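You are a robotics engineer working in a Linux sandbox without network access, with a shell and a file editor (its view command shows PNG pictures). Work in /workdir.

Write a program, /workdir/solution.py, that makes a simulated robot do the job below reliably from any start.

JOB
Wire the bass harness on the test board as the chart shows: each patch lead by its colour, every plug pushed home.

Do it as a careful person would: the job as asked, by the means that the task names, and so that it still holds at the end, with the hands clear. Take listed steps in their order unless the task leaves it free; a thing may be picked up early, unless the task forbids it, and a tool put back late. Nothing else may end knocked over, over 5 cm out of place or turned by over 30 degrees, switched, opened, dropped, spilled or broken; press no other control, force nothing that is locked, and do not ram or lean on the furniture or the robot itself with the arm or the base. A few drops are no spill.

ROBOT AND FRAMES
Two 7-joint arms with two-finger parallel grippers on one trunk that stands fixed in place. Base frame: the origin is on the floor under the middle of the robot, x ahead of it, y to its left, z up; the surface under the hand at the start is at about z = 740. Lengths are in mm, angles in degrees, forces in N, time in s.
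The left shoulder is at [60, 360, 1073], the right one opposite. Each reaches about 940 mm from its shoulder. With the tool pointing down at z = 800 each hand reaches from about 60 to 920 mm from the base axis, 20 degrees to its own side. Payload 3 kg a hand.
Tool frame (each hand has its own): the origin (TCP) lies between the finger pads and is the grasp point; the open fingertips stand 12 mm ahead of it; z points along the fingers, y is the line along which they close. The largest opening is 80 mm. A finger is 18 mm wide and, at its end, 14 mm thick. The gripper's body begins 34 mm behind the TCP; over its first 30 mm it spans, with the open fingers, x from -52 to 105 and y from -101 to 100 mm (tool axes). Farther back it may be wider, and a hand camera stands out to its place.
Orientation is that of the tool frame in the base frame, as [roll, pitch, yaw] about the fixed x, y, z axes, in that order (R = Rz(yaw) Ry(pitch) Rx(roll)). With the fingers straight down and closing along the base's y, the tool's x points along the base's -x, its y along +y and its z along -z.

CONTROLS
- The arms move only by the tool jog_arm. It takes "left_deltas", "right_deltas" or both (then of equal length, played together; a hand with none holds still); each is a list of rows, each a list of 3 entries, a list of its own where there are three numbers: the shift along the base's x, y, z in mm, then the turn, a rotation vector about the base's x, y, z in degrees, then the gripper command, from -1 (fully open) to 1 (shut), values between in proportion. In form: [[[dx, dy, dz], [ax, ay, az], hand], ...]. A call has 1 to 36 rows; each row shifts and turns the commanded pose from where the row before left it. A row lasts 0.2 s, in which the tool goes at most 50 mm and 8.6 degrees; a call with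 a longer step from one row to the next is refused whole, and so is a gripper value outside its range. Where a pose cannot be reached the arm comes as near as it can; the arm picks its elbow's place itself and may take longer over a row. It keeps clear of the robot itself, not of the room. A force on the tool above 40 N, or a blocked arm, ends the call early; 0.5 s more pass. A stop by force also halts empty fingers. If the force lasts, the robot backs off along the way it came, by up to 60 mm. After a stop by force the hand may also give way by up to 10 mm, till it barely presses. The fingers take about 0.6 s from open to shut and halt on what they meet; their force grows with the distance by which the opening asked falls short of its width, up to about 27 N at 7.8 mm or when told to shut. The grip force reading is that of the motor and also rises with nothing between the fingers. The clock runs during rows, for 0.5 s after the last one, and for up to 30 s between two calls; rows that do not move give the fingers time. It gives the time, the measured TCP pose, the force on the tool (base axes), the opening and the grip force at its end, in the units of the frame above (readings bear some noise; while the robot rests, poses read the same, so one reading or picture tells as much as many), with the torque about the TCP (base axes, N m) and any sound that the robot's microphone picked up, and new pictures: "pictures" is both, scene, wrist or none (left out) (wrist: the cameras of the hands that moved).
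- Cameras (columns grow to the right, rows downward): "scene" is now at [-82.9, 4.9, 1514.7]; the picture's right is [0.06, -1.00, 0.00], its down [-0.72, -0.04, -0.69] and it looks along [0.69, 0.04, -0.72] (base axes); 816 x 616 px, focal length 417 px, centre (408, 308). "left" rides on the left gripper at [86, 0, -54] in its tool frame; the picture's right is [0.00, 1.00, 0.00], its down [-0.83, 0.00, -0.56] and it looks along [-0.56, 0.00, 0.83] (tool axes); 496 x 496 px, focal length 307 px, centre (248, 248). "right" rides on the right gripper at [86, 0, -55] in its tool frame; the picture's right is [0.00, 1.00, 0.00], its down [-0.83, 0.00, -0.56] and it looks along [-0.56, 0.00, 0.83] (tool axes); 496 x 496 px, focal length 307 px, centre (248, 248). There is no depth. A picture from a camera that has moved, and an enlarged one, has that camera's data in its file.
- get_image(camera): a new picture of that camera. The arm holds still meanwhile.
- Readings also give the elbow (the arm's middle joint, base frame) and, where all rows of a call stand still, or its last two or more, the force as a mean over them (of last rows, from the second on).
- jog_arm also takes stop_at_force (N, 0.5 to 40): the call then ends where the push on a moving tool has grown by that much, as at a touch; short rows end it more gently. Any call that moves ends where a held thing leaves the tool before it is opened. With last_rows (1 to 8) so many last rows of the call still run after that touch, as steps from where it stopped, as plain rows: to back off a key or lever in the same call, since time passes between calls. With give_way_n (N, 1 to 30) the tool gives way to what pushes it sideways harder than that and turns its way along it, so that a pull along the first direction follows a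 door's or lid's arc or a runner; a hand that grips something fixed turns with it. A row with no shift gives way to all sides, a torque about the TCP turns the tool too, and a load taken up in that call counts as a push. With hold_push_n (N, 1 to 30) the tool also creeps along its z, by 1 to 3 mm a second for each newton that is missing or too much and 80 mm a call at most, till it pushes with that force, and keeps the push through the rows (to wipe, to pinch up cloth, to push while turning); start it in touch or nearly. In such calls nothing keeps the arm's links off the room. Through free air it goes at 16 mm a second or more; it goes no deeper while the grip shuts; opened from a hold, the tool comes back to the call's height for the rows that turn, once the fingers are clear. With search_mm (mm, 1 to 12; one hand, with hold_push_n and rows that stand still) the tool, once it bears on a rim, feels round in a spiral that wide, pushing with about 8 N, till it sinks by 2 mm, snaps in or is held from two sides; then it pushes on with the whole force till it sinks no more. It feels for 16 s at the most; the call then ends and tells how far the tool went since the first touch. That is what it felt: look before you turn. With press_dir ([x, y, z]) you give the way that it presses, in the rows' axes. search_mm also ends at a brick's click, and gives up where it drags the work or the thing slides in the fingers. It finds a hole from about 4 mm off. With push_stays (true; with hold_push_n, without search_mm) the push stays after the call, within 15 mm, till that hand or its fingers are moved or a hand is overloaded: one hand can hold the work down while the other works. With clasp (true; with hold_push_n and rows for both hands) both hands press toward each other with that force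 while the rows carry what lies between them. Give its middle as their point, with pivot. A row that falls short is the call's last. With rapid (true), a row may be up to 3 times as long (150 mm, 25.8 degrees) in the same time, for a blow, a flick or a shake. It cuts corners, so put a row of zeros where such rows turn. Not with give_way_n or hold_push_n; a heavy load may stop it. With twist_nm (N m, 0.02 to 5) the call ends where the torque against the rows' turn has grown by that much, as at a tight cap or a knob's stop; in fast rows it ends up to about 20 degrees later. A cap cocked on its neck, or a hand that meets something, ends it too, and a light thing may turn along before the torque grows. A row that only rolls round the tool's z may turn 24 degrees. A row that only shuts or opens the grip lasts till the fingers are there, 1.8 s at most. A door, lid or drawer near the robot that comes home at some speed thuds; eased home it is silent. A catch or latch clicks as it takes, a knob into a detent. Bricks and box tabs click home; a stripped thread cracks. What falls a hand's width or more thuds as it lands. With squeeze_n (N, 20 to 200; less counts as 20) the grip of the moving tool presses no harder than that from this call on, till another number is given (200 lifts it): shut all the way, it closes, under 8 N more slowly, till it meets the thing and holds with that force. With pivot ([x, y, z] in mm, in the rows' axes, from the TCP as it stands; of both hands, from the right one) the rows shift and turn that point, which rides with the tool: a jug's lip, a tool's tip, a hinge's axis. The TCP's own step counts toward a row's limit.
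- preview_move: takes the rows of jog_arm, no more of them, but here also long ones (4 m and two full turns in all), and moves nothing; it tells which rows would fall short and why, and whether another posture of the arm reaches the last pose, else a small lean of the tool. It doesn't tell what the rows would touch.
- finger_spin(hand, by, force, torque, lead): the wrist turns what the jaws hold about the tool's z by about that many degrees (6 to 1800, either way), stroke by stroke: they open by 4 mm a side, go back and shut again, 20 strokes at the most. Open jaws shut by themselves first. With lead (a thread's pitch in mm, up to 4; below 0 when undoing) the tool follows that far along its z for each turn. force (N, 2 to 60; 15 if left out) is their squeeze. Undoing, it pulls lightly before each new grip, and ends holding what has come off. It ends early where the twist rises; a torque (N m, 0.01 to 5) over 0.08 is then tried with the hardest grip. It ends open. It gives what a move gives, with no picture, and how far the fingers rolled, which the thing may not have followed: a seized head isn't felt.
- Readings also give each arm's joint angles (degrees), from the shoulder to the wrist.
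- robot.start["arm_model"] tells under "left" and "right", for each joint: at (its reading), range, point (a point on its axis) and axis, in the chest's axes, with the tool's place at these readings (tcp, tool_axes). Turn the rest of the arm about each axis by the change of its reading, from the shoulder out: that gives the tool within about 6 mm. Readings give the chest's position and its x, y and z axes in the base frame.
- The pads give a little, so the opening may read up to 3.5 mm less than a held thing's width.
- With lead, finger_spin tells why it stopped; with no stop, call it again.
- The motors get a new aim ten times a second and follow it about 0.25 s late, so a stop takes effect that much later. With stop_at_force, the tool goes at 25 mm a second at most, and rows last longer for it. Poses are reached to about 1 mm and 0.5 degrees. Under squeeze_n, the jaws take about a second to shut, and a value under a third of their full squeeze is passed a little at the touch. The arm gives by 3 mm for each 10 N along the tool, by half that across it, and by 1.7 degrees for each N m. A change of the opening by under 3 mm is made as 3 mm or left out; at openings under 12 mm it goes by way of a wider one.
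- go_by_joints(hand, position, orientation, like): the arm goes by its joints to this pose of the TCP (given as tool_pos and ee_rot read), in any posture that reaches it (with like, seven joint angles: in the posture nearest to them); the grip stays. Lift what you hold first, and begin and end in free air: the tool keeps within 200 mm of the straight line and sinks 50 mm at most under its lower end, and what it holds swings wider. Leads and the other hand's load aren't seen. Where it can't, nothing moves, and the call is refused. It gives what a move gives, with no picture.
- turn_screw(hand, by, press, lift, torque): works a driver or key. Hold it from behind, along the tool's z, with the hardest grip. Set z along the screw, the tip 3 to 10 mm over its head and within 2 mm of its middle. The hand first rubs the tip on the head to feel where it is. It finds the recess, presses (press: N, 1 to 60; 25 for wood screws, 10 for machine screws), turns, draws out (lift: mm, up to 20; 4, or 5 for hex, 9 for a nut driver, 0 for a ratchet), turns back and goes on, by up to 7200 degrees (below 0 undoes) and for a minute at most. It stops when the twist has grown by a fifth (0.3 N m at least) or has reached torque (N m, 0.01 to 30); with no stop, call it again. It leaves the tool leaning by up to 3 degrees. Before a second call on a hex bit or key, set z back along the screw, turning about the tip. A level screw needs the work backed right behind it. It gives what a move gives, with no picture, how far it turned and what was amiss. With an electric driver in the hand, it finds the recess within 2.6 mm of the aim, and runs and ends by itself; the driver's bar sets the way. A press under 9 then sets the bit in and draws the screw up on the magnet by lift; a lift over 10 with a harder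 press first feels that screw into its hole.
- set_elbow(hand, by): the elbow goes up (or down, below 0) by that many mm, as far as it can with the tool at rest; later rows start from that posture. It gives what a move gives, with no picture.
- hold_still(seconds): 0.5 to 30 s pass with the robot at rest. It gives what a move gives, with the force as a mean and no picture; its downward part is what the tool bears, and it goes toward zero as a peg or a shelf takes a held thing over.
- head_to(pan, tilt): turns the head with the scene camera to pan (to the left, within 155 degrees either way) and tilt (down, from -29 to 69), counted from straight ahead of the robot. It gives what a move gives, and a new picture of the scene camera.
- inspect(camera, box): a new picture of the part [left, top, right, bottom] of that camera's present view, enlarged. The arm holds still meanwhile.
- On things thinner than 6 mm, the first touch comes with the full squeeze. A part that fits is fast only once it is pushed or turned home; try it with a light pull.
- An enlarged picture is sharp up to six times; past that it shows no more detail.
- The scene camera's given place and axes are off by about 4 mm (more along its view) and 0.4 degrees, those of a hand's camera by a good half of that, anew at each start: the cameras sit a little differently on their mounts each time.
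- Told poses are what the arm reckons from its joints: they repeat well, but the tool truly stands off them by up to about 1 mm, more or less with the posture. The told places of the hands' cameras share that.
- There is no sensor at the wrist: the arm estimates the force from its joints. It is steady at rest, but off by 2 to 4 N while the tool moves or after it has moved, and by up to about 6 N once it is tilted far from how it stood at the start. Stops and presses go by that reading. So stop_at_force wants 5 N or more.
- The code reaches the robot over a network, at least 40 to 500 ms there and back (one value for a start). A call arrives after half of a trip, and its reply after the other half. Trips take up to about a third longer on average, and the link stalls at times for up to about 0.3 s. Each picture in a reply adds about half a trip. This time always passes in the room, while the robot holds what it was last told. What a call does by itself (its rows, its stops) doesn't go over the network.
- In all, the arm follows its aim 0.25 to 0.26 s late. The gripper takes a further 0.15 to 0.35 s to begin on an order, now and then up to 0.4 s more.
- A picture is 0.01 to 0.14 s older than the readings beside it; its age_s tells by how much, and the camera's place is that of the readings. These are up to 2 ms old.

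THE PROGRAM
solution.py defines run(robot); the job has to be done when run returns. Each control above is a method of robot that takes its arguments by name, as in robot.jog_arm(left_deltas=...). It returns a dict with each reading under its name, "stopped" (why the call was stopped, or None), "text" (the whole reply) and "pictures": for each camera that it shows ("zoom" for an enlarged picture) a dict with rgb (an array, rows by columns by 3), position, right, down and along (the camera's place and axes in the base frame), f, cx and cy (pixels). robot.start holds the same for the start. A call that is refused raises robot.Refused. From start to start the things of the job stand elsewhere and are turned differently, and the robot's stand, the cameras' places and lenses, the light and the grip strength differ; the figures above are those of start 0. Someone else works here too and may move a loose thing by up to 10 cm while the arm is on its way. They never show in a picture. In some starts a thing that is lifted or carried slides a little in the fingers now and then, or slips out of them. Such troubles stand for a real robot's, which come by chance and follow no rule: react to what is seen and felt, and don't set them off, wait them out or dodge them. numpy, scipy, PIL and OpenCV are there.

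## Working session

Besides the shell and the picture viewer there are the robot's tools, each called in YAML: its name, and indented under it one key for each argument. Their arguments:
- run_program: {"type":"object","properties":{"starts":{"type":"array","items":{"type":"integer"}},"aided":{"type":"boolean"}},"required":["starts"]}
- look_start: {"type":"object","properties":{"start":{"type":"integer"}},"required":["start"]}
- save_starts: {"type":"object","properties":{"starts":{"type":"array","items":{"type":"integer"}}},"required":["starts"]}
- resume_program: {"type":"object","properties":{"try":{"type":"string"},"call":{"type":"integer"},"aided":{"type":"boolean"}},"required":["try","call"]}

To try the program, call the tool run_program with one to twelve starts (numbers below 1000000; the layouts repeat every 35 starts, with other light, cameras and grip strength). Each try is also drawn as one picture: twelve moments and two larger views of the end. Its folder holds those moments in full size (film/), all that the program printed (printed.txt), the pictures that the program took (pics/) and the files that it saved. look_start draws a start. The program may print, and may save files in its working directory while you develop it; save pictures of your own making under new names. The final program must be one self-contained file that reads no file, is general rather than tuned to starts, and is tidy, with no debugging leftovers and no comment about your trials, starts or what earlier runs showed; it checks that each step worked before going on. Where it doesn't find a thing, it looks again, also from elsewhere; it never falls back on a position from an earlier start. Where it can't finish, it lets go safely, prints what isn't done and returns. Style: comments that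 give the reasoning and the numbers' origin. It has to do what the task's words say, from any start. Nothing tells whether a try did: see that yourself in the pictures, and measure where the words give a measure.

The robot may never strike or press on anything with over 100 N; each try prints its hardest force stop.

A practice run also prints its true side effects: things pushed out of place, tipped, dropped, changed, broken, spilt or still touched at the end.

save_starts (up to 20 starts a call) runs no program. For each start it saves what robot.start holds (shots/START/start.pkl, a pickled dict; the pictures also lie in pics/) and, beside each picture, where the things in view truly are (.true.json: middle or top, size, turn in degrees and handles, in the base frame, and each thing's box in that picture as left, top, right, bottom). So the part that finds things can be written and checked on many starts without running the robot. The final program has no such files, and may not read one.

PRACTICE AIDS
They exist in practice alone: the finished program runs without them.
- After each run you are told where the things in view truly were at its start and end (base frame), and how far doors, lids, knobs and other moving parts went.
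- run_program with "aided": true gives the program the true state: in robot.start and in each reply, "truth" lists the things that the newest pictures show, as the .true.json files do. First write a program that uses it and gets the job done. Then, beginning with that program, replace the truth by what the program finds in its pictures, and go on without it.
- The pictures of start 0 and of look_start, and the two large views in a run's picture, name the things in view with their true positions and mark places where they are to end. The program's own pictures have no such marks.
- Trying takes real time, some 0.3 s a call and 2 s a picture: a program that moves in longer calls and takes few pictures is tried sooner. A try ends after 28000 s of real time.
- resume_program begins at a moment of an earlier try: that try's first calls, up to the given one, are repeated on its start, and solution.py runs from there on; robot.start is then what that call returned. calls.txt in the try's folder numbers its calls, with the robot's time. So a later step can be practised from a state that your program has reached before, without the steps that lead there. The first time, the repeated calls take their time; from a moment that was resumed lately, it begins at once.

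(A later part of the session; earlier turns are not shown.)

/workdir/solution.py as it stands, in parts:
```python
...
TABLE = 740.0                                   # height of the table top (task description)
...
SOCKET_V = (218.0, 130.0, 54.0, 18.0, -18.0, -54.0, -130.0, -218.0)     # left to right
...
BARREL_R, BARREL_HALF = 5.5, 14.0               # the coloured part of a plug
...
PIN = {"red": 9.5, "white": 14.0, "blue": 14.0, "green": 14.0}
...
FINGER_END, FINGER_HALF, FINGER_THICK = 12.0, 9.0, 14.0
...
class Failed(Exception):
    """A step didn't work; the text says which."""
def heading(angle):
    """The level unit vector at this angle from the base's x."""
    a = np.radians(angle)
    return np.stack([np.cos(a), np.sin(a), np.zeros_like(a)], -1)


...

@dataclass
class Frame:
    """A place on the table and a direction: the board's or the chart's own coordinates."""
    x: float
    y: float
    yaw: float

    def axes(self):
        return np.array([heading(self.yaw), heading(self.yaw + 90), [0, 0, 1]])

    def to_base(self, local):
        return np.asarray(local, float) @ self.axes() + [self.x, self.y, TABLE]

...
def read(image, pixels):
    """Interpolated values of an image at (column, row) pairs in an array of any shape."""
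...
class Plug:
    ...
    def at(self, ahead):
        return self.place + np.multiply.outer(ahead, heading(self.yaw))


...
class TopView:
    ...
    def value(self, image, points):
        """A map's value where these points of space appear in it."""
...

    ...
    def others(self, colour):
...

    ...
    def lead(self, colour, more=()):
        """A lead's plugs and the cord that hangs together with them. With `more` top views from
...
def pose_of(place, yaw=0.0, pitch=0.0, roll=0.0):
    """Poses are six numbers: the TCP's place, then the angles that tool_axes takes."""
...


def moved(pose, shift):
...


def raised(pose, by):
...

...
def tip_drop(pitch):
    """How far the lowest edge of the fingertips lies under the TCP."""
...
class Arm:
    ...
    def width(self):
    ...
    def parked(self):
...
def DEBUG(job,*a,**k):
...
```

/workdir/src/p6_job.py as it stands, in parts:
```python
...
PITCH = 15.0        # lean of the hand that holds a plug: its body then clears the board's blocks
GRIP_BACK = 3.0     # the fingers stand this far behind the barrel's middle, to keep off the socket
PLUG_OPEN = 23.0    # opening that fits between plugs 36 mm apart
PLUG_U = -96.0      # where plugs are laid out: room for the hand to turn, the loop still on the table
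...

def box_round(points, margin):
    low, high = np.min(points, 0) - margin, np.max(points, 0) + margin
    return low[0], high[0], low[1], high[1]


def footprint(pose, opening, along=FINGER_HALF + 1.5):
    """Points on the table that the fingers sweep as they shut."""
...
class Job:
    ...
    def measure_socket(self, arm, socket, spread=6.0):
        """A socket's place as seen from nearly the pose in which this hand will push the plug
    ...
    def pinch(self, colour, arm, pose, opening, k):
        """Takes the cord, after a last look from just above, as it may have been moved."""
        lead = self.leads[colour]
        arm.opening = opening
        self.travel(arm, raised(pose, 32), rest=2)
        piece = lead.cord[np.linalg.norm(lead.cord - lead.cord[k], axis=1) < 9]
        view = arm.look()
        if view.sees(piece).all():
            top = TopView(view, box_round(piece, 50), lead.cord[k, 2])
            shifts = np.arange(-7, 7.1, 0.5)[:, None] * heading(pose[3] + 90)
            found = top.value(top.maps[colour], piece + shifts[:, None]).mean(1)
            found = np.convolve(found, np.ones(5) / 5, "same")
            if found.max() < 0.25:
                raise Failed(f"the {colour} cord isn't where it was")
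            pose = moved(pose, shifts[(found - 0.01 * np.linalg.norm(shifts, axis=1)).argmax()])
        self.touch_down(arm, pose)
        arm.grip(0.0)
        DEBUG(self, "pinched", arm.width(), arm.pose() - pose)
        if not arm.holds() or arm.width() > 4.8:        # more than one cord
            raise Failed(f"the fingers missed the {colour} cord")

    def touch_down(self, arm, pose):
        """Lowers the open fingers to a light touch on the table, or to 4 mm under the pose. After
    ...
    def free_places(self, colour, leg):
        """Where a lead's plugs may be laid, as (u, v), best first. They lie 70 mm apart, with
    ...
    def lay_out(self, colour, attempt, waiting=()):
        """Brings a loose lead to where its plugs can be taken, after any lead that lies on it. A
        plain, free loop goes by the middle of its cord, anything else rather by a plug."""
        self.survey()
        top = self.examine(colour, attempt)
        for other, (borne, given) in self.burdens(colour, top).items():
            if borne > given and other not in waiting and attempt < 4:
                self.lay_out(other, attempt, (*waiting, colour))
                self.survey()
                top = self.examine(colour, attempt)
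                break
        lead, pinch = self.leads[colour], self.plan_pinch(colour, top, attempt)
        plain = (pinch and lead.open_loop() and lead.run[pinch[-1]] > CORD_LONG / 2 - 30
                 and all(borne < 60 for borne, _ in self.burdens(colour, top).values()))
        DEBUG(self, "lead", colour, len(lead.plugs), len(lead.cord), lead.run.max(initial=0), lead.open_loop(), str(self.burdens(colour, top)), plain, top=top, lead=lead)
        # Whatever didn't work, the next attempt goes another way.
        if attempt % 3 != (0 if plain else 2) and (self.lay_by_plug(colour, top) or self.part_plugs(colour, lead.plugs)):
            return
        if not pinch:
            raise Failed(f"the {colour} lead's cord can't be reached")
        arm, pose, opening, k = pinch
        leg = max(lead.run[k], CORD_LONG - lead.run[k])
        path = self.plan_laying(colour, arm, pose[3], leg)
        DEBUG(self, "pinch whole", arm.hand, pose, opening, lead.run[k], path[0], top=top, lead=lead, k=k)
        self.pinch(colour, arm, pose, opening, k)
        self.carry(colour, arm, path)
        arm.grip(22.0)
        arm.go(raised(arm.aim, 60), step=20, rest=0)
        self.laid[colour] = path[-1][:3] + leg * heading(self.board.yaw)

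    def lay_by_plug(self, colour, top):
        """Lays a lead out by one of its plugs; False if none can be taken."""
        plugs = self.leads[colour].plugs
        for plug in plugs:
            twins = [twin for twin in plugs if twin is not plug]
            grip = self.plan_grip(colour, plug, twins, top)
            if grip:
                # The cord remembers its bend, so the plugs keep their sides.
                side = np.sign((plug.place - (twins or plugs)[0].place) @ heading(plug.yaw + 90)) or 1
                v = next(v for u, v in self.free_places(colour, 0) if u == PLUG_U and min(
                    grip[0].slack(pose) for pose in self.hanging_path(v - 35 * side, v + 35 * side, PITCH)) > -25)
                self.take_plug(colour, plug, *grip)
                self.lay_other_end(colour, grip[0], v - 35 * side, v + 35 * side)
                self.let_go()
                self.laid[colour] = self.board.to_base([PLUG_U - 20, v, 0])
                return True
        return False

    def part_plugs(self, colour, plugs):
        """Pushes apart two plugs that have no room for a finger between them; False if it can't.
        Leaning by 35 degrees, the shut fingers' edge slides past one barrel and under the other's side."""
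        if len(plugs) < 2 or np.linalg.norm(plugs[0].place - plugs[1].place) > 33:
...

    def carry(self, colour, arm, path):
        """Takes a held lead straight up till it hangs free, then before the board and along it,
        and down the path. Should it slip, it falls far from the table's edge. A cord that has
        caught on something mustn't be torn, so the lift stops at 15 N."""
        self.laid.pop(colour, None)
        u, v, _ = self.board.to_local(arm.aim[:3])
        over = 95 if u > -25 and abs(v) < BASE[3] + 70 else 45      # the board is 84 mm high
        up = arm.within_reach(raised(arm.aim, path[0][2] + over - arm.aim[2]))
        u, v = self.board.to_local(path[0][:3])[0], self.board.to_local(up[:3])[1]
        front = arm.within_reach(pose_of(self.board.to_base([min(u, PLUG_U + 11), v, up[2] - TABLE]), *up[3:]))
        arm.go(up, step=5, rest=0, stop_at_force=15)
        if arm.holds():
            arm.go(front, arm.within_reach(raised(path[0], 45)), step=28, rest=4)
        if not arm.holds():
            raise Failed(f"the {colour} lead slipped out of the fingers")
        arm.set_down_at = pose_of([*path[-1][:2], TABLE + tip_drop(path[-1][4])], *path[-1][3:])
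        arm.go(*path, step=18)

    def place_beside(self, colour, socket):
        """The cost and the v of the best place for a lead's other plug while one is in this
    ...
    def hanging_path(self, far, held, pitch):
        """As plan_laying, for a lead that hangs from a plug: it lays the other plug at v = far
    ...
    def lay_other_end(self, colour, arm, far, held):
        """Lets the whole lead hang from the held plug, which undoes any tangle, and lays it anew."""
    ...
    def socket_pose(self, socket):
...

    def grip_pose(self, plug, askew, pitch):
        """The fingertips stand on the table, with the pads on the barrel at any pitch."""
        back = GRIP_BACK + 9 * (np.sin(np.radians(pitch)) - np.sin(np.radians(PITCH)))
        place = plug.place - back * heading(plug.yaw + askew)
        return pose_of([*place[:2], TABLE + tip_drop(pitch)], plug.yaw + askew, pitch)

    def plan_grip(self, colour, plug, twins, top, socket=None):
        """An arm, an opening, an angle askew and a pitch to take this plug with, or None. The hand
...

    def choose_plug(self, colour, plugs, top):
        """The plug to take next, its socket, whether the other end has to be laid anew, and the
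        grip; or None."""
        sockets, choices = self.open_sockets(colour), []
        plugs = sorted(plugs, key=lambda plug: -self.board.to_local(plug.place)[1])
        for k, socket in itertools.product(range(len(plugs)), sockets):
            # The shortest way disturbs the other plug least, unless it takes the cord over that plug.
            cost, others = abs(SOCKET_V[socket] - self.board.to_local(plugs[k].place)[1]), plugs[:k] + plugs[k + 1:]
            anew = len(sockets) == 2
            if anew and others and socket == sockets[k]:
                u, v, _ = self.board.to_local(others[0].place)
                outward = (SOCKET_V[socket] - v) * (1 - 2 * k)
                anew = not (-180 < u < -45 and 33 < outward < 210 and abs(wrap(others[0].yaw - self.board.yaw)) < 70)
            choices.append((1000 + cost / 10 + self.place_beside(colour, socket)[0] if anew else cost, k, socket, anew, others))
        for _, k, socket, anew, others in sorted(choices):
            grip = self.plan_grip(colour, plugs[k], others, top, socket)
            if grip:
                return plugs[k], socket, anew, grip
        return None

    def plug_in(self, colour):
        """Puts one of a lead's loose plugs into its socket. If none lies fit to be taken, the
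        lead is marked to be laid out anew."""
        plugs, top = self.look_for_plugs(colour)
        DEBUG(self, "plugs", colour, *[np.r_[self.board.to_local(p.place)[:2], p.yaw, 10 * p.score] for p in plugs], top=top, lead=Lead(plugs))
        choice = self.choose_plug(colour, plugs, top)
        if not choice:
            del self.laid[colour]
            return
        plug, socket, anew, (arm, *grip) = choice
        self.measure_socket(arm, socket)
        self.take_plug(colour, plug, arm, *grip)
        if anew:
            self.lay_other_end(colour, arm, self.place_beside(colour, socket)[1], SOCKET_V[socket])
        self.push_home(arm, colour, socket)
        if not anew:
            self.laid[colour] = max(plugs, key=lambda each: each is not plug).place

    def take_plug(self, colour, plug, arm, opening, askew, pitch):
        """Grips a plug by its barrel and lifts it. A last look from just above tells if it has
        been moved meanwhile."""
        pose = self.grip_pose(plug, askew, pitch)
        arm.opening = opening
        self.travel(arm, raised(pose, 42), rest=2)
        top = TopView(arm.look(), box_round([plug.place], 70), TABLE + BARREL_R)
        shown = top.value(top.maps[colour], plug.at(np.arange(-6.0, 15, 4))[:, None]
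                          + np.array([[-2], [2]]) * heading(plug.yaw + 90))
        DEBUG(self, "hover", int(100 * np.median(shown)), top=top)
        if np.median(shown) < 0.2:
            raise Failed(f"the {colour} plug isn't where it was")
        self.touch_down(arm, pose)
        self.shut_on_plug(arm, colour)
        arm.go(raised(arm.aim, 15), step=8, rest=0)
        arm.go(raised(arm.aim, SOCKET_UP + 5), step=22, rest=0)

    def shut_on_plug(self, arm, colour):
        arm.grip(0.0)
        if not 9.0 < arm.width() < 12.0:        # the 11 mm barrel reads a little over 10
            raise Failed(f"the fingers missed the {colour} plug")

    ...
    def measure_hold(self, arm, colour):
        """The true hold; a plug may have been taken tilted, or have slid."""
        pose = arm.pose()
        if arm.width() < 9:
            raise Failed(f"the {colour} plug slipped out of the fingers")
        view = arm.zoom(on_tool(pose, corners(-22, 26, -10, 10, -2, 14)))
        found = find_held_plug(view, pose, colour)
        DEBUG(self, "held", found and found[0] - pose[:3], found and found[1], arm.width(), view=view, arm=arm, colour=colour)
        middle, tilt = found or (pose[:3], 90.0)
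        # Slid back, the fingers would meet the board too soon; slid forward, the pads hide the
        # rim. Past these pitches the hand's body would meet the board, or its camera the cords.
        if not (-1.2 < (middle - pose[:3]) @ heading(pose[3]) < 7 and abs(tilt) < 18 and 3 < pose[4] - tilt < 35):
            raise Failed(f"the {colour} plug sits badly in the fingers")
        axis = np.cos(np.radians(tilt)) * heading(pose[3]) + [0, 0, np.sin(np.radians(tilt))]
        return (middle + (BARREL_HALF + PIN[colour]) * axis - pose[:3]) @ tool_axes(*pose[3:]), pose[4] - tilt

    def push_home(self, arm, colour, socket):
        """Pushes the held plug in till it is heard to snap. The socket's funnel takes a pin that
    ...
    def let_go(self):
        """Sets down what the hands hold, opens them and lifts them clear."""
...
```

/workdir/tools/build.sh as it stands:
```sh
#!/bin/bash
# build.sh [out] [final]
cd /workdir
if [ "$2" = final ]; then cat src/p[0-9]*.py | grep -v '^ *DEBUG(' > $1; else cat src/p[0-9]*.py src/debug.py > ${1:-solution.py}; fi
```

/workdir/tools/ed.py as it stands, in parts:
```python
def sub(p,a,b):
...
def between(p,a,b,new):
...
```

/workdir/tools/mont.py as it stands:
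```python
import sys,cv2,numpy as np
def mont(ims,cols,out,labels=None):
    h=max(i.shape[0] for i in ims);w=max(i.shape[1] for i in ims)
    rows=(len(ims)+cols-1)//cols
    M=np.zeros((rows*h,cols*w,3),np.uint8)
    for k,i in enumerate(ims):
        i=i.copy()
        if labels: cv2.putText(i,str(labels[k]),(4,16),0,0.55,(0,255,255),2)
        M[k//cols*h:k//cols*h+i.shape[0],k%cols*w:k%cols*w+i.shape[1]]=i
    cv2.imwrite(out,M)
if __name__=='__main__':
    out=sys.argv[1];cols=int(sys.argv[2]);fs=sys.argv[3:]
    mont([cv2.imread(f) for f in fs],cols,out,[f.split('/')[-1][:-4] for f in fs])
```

View /workdir/v/a.png

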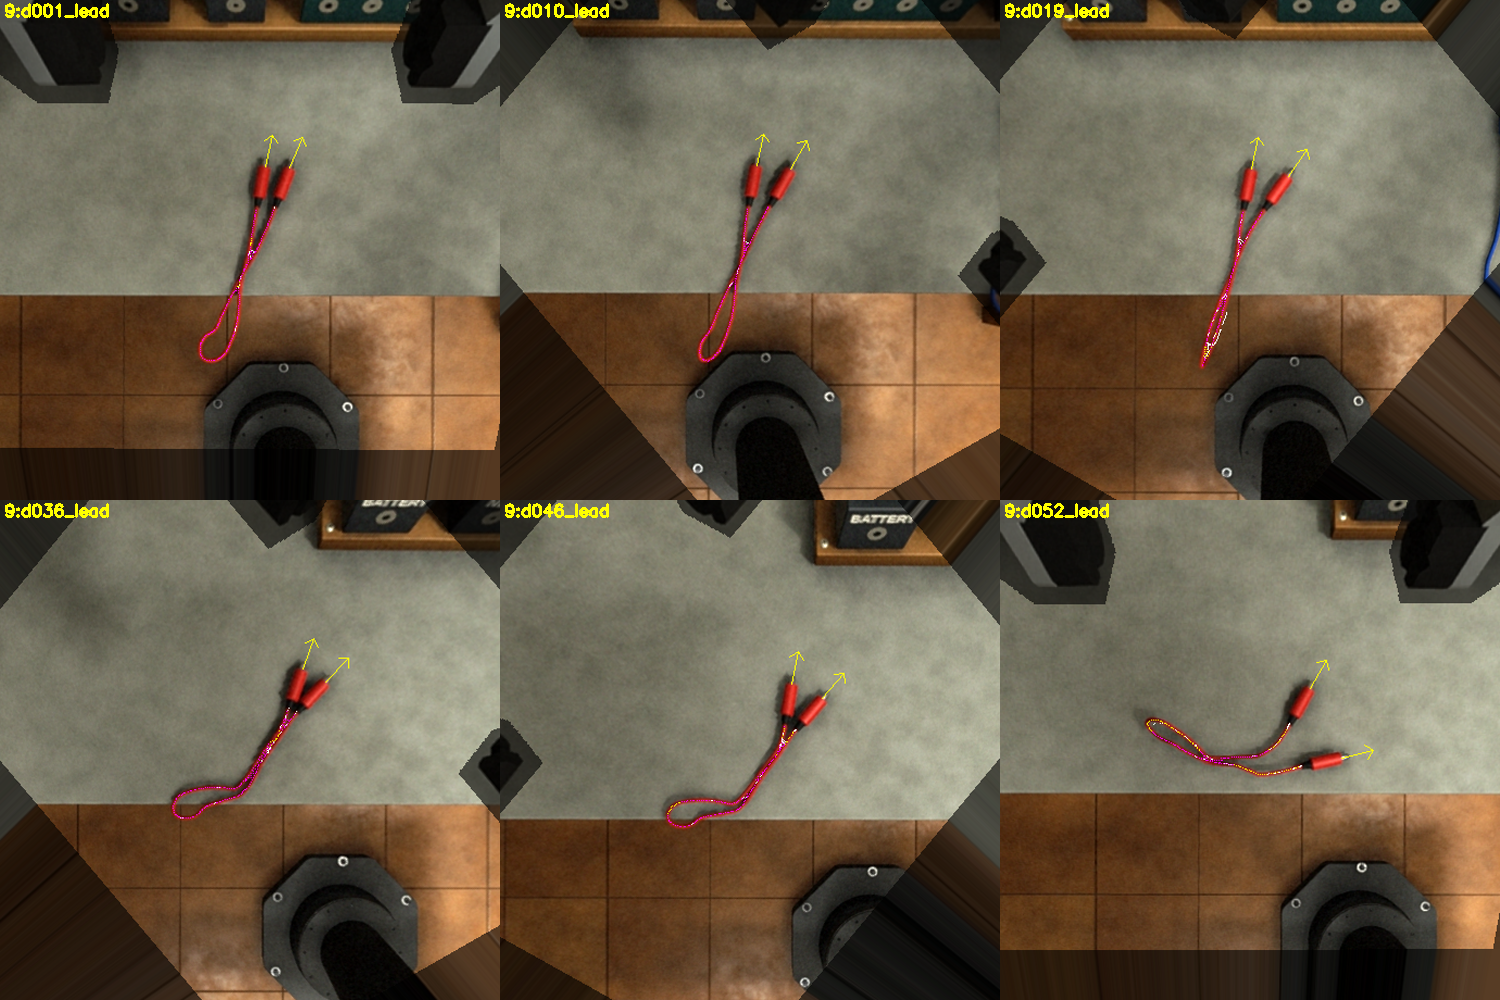

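```bash
cd /workdir; cat tools/ed.py; cat > /tmp/e1.py <<'EOF'
import sys; sys.path.insert(0,'tools')
from ed import *
F='p6_job.py'
between(F,"    def lay_by_plug(self, colour, top):","    def carry(self, colour, arm, path):",'''    def lay_by_plug(self, colour, top):
        """Lays a lead out by one of its plugs; False if none can be taken. Two barrels may leave
        no room for a finger between them where the thin pins still do."""
        plugs = self.leads[colour].plugs
        for by_pin, plug in itertools.product((False, True), plugs):
            twins = [twin for twin in plugs if twin is not plug]
            grip = self.plan_grip(colour, plug, twins, top, by_pin=by_pin)
            if not grip:
                continue
            # The cord remembers its bend, so the plugs keep their sides.
            half = 35 * (np.sign((plug.place - (twins or plugs)[0].place) @ heading(plug.yaw + 90)) or 1)
            for u, v in self.free_places(colour, 0):
                if u == PLUG_U and min(map(grip.arm.slack, self.hanging_path(v - half, v + half, PITCH))) > -25:
                    self.take_plug(colour, plug, grip)
                    self.lay_other_end(colour, grip.arm, v - half, v + half)
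                    self.let_go()
                    self.laid[colour] = self.board.to_base([PLUG_U - 20, v, 0])
                    return True
        return False

''')
sub(F,"(self.lay_by_plug(colour, top) or self.part_plugs(colour, lead.plugs)):","self.lay_by_plug(colour, top):")
between(F,"    def grip_pose(self, plug, askew, pitch):","    def choose_plug(self, colour, plugs, top):",'''    def plan_grip(self, colour, plug, twins, top, socket=None, by_pin=False):
        """A way to take this plug, or None. The hand may stand askew to keep its body off the
        board, as the fingers turn the light plug straight."""
        strangers = top.others(colour)
        ways = itertools.product((0, -10, 10, -20, 20), (PITCH, PITCH + 8), (12.0,) if by_pin else (PLUG_OPEN, 17.0))
        for askew, pitch, opening in sorted(ways, key=lambda way: abs(way[0]) + 2 * way[1] - way[2]):
            # The fingertips stand on the table, with the pads at the same place at any pitch.
            back = GRIP_BACK + 9 * (np.sin(np.radians(pitch)) - np.sin(np.radians(PITCH)))
            place = plug.at(PIN_GRIP if by_pin else 0.0) - back * heading(plug.yaw + askew)
            pose = pose_of([*place[:2], TABLE + tip_drop(pitch)], plug.yaw + askew, pitch)
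            opening += 0.35 * abs(askew)
            spot = footprint(pose, opening, FINGER_HALF + 2)
            beside = spot[abs((spot - plug.place) @ heading(plug.yaw + 90)) > BARREL_R + 4]
            crowd = (top.value(strangers, spot) > 0.6).sum() + (top.value(top.maps[colour], beside) > 0.6).sum()
            # The bare pin of the other plug shows in no colour's map.
            on_pin = any(spatial.cKDTree(spot).query(twin.at(BARREL_HALF + np.arange(PIN[colour])))[0].min() < 2
                         for twin in twins)
            room = min(self.room(raised(pose, up), opening) for up in (0, 35, 70))
            poses = [pose] if socket is None else [pose, moved(self.socket_pose(socket), -20 * heading(self.board.yaw))]
            slack = {arm: min(map(arm.slack, poses)) for arm in self.arms}
            arm = max(self.arms, key=lambda arm: slack[arm] + 30 * (slack[arm] > 0 and not arm.parked()))
            if crowd < 8 and not on_pin and room > 6 and slack[arm] > 0:
                DEBUG(self, "grip", socket, arm.hand, askew, pitch, opening, crowd, room, arm.slack(pose), by_pin)
                return Grip(arm, pose, opening, PIN_WIDTHS if by_pin else BARREL_WIDTHS)
        DEBUG(self, "no grip", socket, crowd, on_pin, room, by_pin)
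        return None

''')
sub(F,'''        plug, socket, anew, (arm, *grip) = choice
        self.measure_socket(arm, socket)
        self.take_plug(colour, plug, arm, *grip)
        if anew:
            self.lay_other_end(colour, arm, self.place_beside(colour, socket)[1], SOCKET_V[socket])
        self.push_home(arm, colour, socket)
''','''        plug, socket, anew, grip = choice
        self.measure_socket(grip.arm, socket)
        self.take_plug(colour, plug, grip)
        if anew:
            self.lay_other_end(colour, grip.arm, self.place_beside(colour, socket)[1], SOCKET_V[socket])
        self.push_home(grip.arm, colour, socket)
''')
sub(F,'''    def take_plug(self, colour, plug, arm, opening, askew, pitch):
        """Grips a plug by its barrel and lifts it. A last look from just above tells if it has
        been moved meanwhile."""
        pose = self.grip_pose(plug, askew, pitch)
        arm.opening = opening
''','''    def take_plug(self, colour, plug, grip):
        """Grips a plug and lifts it. A last look from just above tells if it has been moved meanwhile."""
        arm, pose = grip.arm, grip.pose
        arm.opening = grip.opening
''')
sub(F,'''        self.touch_down(arm, pose)
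        self.shut_on_plug(arm, colour)''','''        self.touch_down(arm, pose)
        self.shut_on_plug(arm, colour, grip.widths)''')
sub(F,'''    def shut_on_plug(self, arm, colour):
        arm.grip(0.0)
        if not 9.0 < arm.width() < 12.0:        # the 11 mm barrel reads a little over 10
''','''    def shut_on_plug(self, arm, colour, widths=BARREL_WIDTHS):
        arm.grip(0.0)
        DEBUG(self, "shut", arm.width())
        if not widths[0] < arm.width() < widths[1]:
''')
sub(F,"        if arm.width() < 9:\n","        if arm.width() < BARREL_WIDTHS[0]:\n")
sub(F,'''PLUG_OPEN = 23.0 ''','''PIN_GRIP = 27.0     # from there to where they miss the barrel by 2 mm and take the pin
BARREL_WIDTHS = (9.0, 12.0)     # what the opening may read on the 11 mm barrel, as the pads give
PIN_WIDTHS = (0.7, 12.0)        # and on a pin, or on the barrel's very end
PLUG_OPEN = 23.0 ''')
sub(F,'''def box_round(points, margin):''','''@dataclass
class Grip:
    arm: Arm
    pose: np.ndarray
    opening: float                              # on the way down
    widths: tuple                               # what it has to read once shut


def box_round(points, margin):''')
EOF
python3 /tmp/e1.py && tools/build.sh && cat >> solution.py <<'EOF'

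_w=Job.wire
def _wire(self,colour):
    _w(self,colour); raise Failed('experiment over')
Job.wire=_wire
TMAX=450
EOF
python3 -c "import ast;ast.parse(open('solution.py').read())"; grep -n "grip_pose\|part_plugs" src/*.py; diff runs/021_start9/solution.py solution.py | head -20; tail -12 runs/021_start9/solution.py
```

```text
def sub(p,a,b):
    p='/workdir/src/'+p;s=open(p).read(); assert s.count(a)>=1,(p,a); open(p,'w').write(s.replace(a,b))
def between(p,a,b,new):
    p='/workdir/src/'+p;s=open(p).read(); i=s.index(a); j=s.index(b,i) if b else len(s); open(p,'w').write(s[:i]+new+s[j:])
809a810,812
> PIN_GRIP = 27.0     # from there to where they miss the barrel by 2 mm and take the pin
> BARREL_WIDTHS = (9.0, 12.0)     # what the opening may read on the 11 mm barrel, as the pads give
> PIN_WIDTHS = (0.7, 12.0)        # and on a pin, or on the barrel's very end
814a818,825
> @dataclass
> class Grip:
>     arm: Arm
>     pose: np.ndarray
>     opening: float                              # on the way down
>     widths: tuple                               # what it has to read once shut
> 
> 
1145c1156
<         if attempt % 3 != (0 if plain else 2) and (self.lay_by_plug(colour, top) or self.part_plugs(colour, lead.plugs)):
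---
>         if attempt % 3 != (0 if plain else 2) and self.lay_by_plug(colour, top):
1160c1171,1172
<         """Lays a lead out by one of its plugs; False if none can be taken."""
---
        cv2.imwrite('d%03d_%s.png'%(_N[0],a[0].split()[0]),im)
    if 'view' in k:
        m=k['arm'];v=k['view']
        _pk.dump(dict(rgb=v.rgb.astype(np.uint8),position=v.place,right=v.axes[0],down=v.axes[1],along=v.axes[2],f=v.f,cx=v.centre[0]+.5,cy=v.centre[1]+.5,pose=m.pose(),width=m.width(),colour=k['colour'],args=a,board=(job.board.x,job.board.y,job.board.yaw)),open('h%03d_%s.pkl'%(_N[0],a[0]),'wb'))
    if job and max(m.reply['t'] for m in job.arms)>TMAX and a[0]=='TROUBLE': raise Failed('debug time cap')
TMAX=1500

_w=Job.wire
def _wire(self,colour):
    _w(self,colour); raise Failed('experiment over')
Job.wire=_wire
TMAX=450
```

resume_program:
  try: "020_start9"
  call: 69

```text
start 9: the program ran to its end; ended at 295 s after 76 calls; force stops 1, the hardest at 40 N; side effects: none; picture: runs/022_start9/film.png
truly, at the start (base frame, mm): red patch lead middle [560.0, 365.0, 744.0]; red plug middle [647.0, 421.0, 746.0], turned -69.0 degrees; red plug middle [661.0, 385.0, 746.0], turned -67.0 degrees; white patch lead middle [772.0, -350.0, 743.0]; white plug middle [843.0, -271.0, 746.0], turned -53.0 degrees; white plug middle [867.0, -301.0, 746.0], turned -52.0 degrees; blue patch lead middle [520.0, 361.0, 744.0]; blue plug middle [621.0, 327.0, 746.0], turned -119.0 degrees; blue plug middle [600.0, 294.0, 746.0], turned -119.0 degrees; green patch lead middle [619.0, -486.0, 743.0]; green plug middle [714.0, -439.0, 746.0], turned -74.0 degrees; green plug middle [725.0, -476.0, 746.0], turned -74.0 degrees
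truly, at the end (base frame, mm): red patch lead middle [596.0, 123.0, 764.0]; red plug middle [679.0, 203.0, 780.0], turned 90.0 degrees; red plug middle [679.0, 39.0, 780.0], turned 90.0 degrees; white patch lead middle [772.0, -350.0, 743.0]; white plug middle [843.0, -271.0, 746.0], turned -53.0 degrees; white plug middle [867.0, -301.0, 746.0], turned -52.0 degrees; blue patch lead middle [500.0, -170.0, 743.0]; blue plug middle [585.0, -221.0, 746.0], turned 86.0 degrees; blue plug middle [618.0, -151.0, 746.0], turned 89.0 degrees; green patch lead middle [619.0, -486.0, 743.0]; green plug middle [714.0, -439.0, 746.0], turned -74.0 degrees; green plug middle [725.0, -476.0, 746.0], turned -74.0 degrees; wiring chart middle [928.0, 62.0, 873.0], turned -93.0 degrees
Stopped: experiment over.
Not done, these leads aren't home: white, blue, green.
```

```bash
cd /workdir; python3 tools/lg.py 22 9; cat runs/022_start9/log.txt | cut -c1-200 | grep -n "stop\|shut"; ls runs/022_start9; python3 tools/dv.py 3 500 22_9:$(ls runs/022_start9/d*.png | sed 's/.*\/d0*\([0-9]*\)_.*/\1/' | head -6 | paste -sd,)
```

```text
1 t183 lead red 2 192 162 False {'white': (np.float64(0.0) np.float64(0.0)) 'blue': (np.fl False
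2 t183 no grip None 114 False 9.6 False
3 t183 no grip None 117 False 9.6 False
4 t183 grip None left 0 15 12 0 25 223 True
5 t188 hover 126
7 t194 shut 4.1
8 t196 hang 170 100 left
9    resync [580 63 1165 -22 14 0.1] [0 -0.3 -3 0 0 0] [0.4 -0.3 -0] [19 -2 11 111 -2.2 55 9.1]
10 t232 plugs red [-161 215 42 11] [-121 98 10 11]
11 t232 grip 0 left 0 15 23 0 25 107 False
12 t237 hover 131
14 t242 shut 10
16 t247 held [1.7 -0.2 -8.3] 0.3 10
18 t256 push 0 OK
19 t263 plugs red [-117 92 -30 11]
20 t263 grip 2 left 0 15 23 0 25 237 False
21 t269 hover 107
23 t274 shut 10
25 t279 held [1.9 -0.5 -8.4] -0.6 10
27 t286 push 2 OK
6:6    stop 6 10 8 (left hand): the force on the tool passed its limit at 40  N (the readings are from after the stop); the commanded pose
7:7 t194 shut 4.1
13:13    stop 6 10 8 (left hand): the force on the tool changed by as much as w as asked; the commanded pose now lies on the row's line, as 
14:14 t242 shut 10.0
17:17    stop 22 30 28 (left hand): the force on the tool changed by as much as  was asked; the commanded pose now lies on the row's line, as
22:22    stop 6 9 8 (left hand): the force on the tool changed by as much as w as asked; the commanded pose now lies on the row's line, as 
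23:23 t274 shut 10.0
26:26    stop 22 30 28 (left hand): the force on the tool changed by as much as  was asked; the commanded pose now lies on the row's line, as
calls.txt
d001_lead.png
d005_hover.png
d010_plugs.png
d012_hover.png
d019_plugs.png
d021_hover.png
film
film.png
h016_held.pkl
h025_held.pkl
log.txt
pics
printed.txt
solution.py
```

View /workdir/v/a.png

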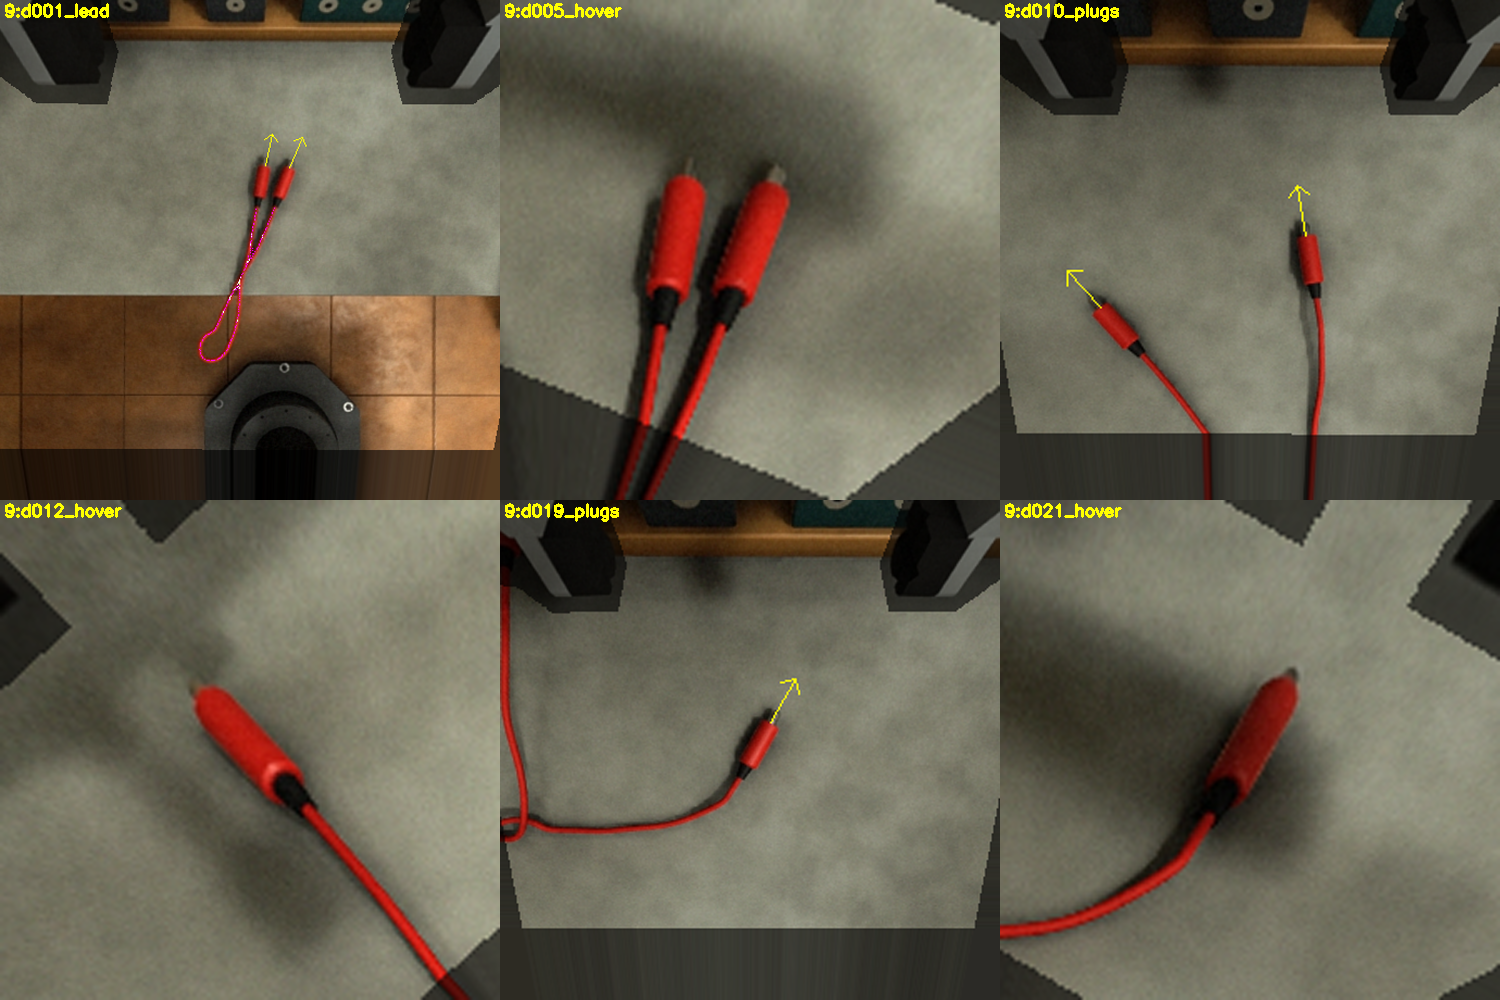

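```bash
cd /workdir; tools/build.sh; tail -3 solution.py
```

```text
        _pk.dump(dict(rgb=v.rgb.astype(np.uint8),position=v.place,right=v.axes[0],down=v.axes[1],along=v.axes[2],f=v.f,cx=v.centre[0]+.5,cy=v.centre[1]+.5,pose=m.pose(),width=m.width(),colour=k['colour'],args=a,board=(job.board.x,job.board.y,job.board.yaw)),open('h%03d_%s.pkl'%(_N[0],a[0]),'wb'))
    if job and max(m.reply['t'] for m in job.arms)>TMAX and a[0]=='TROUBLE': raise Failed('debug time cap')
TMAX=1500
```

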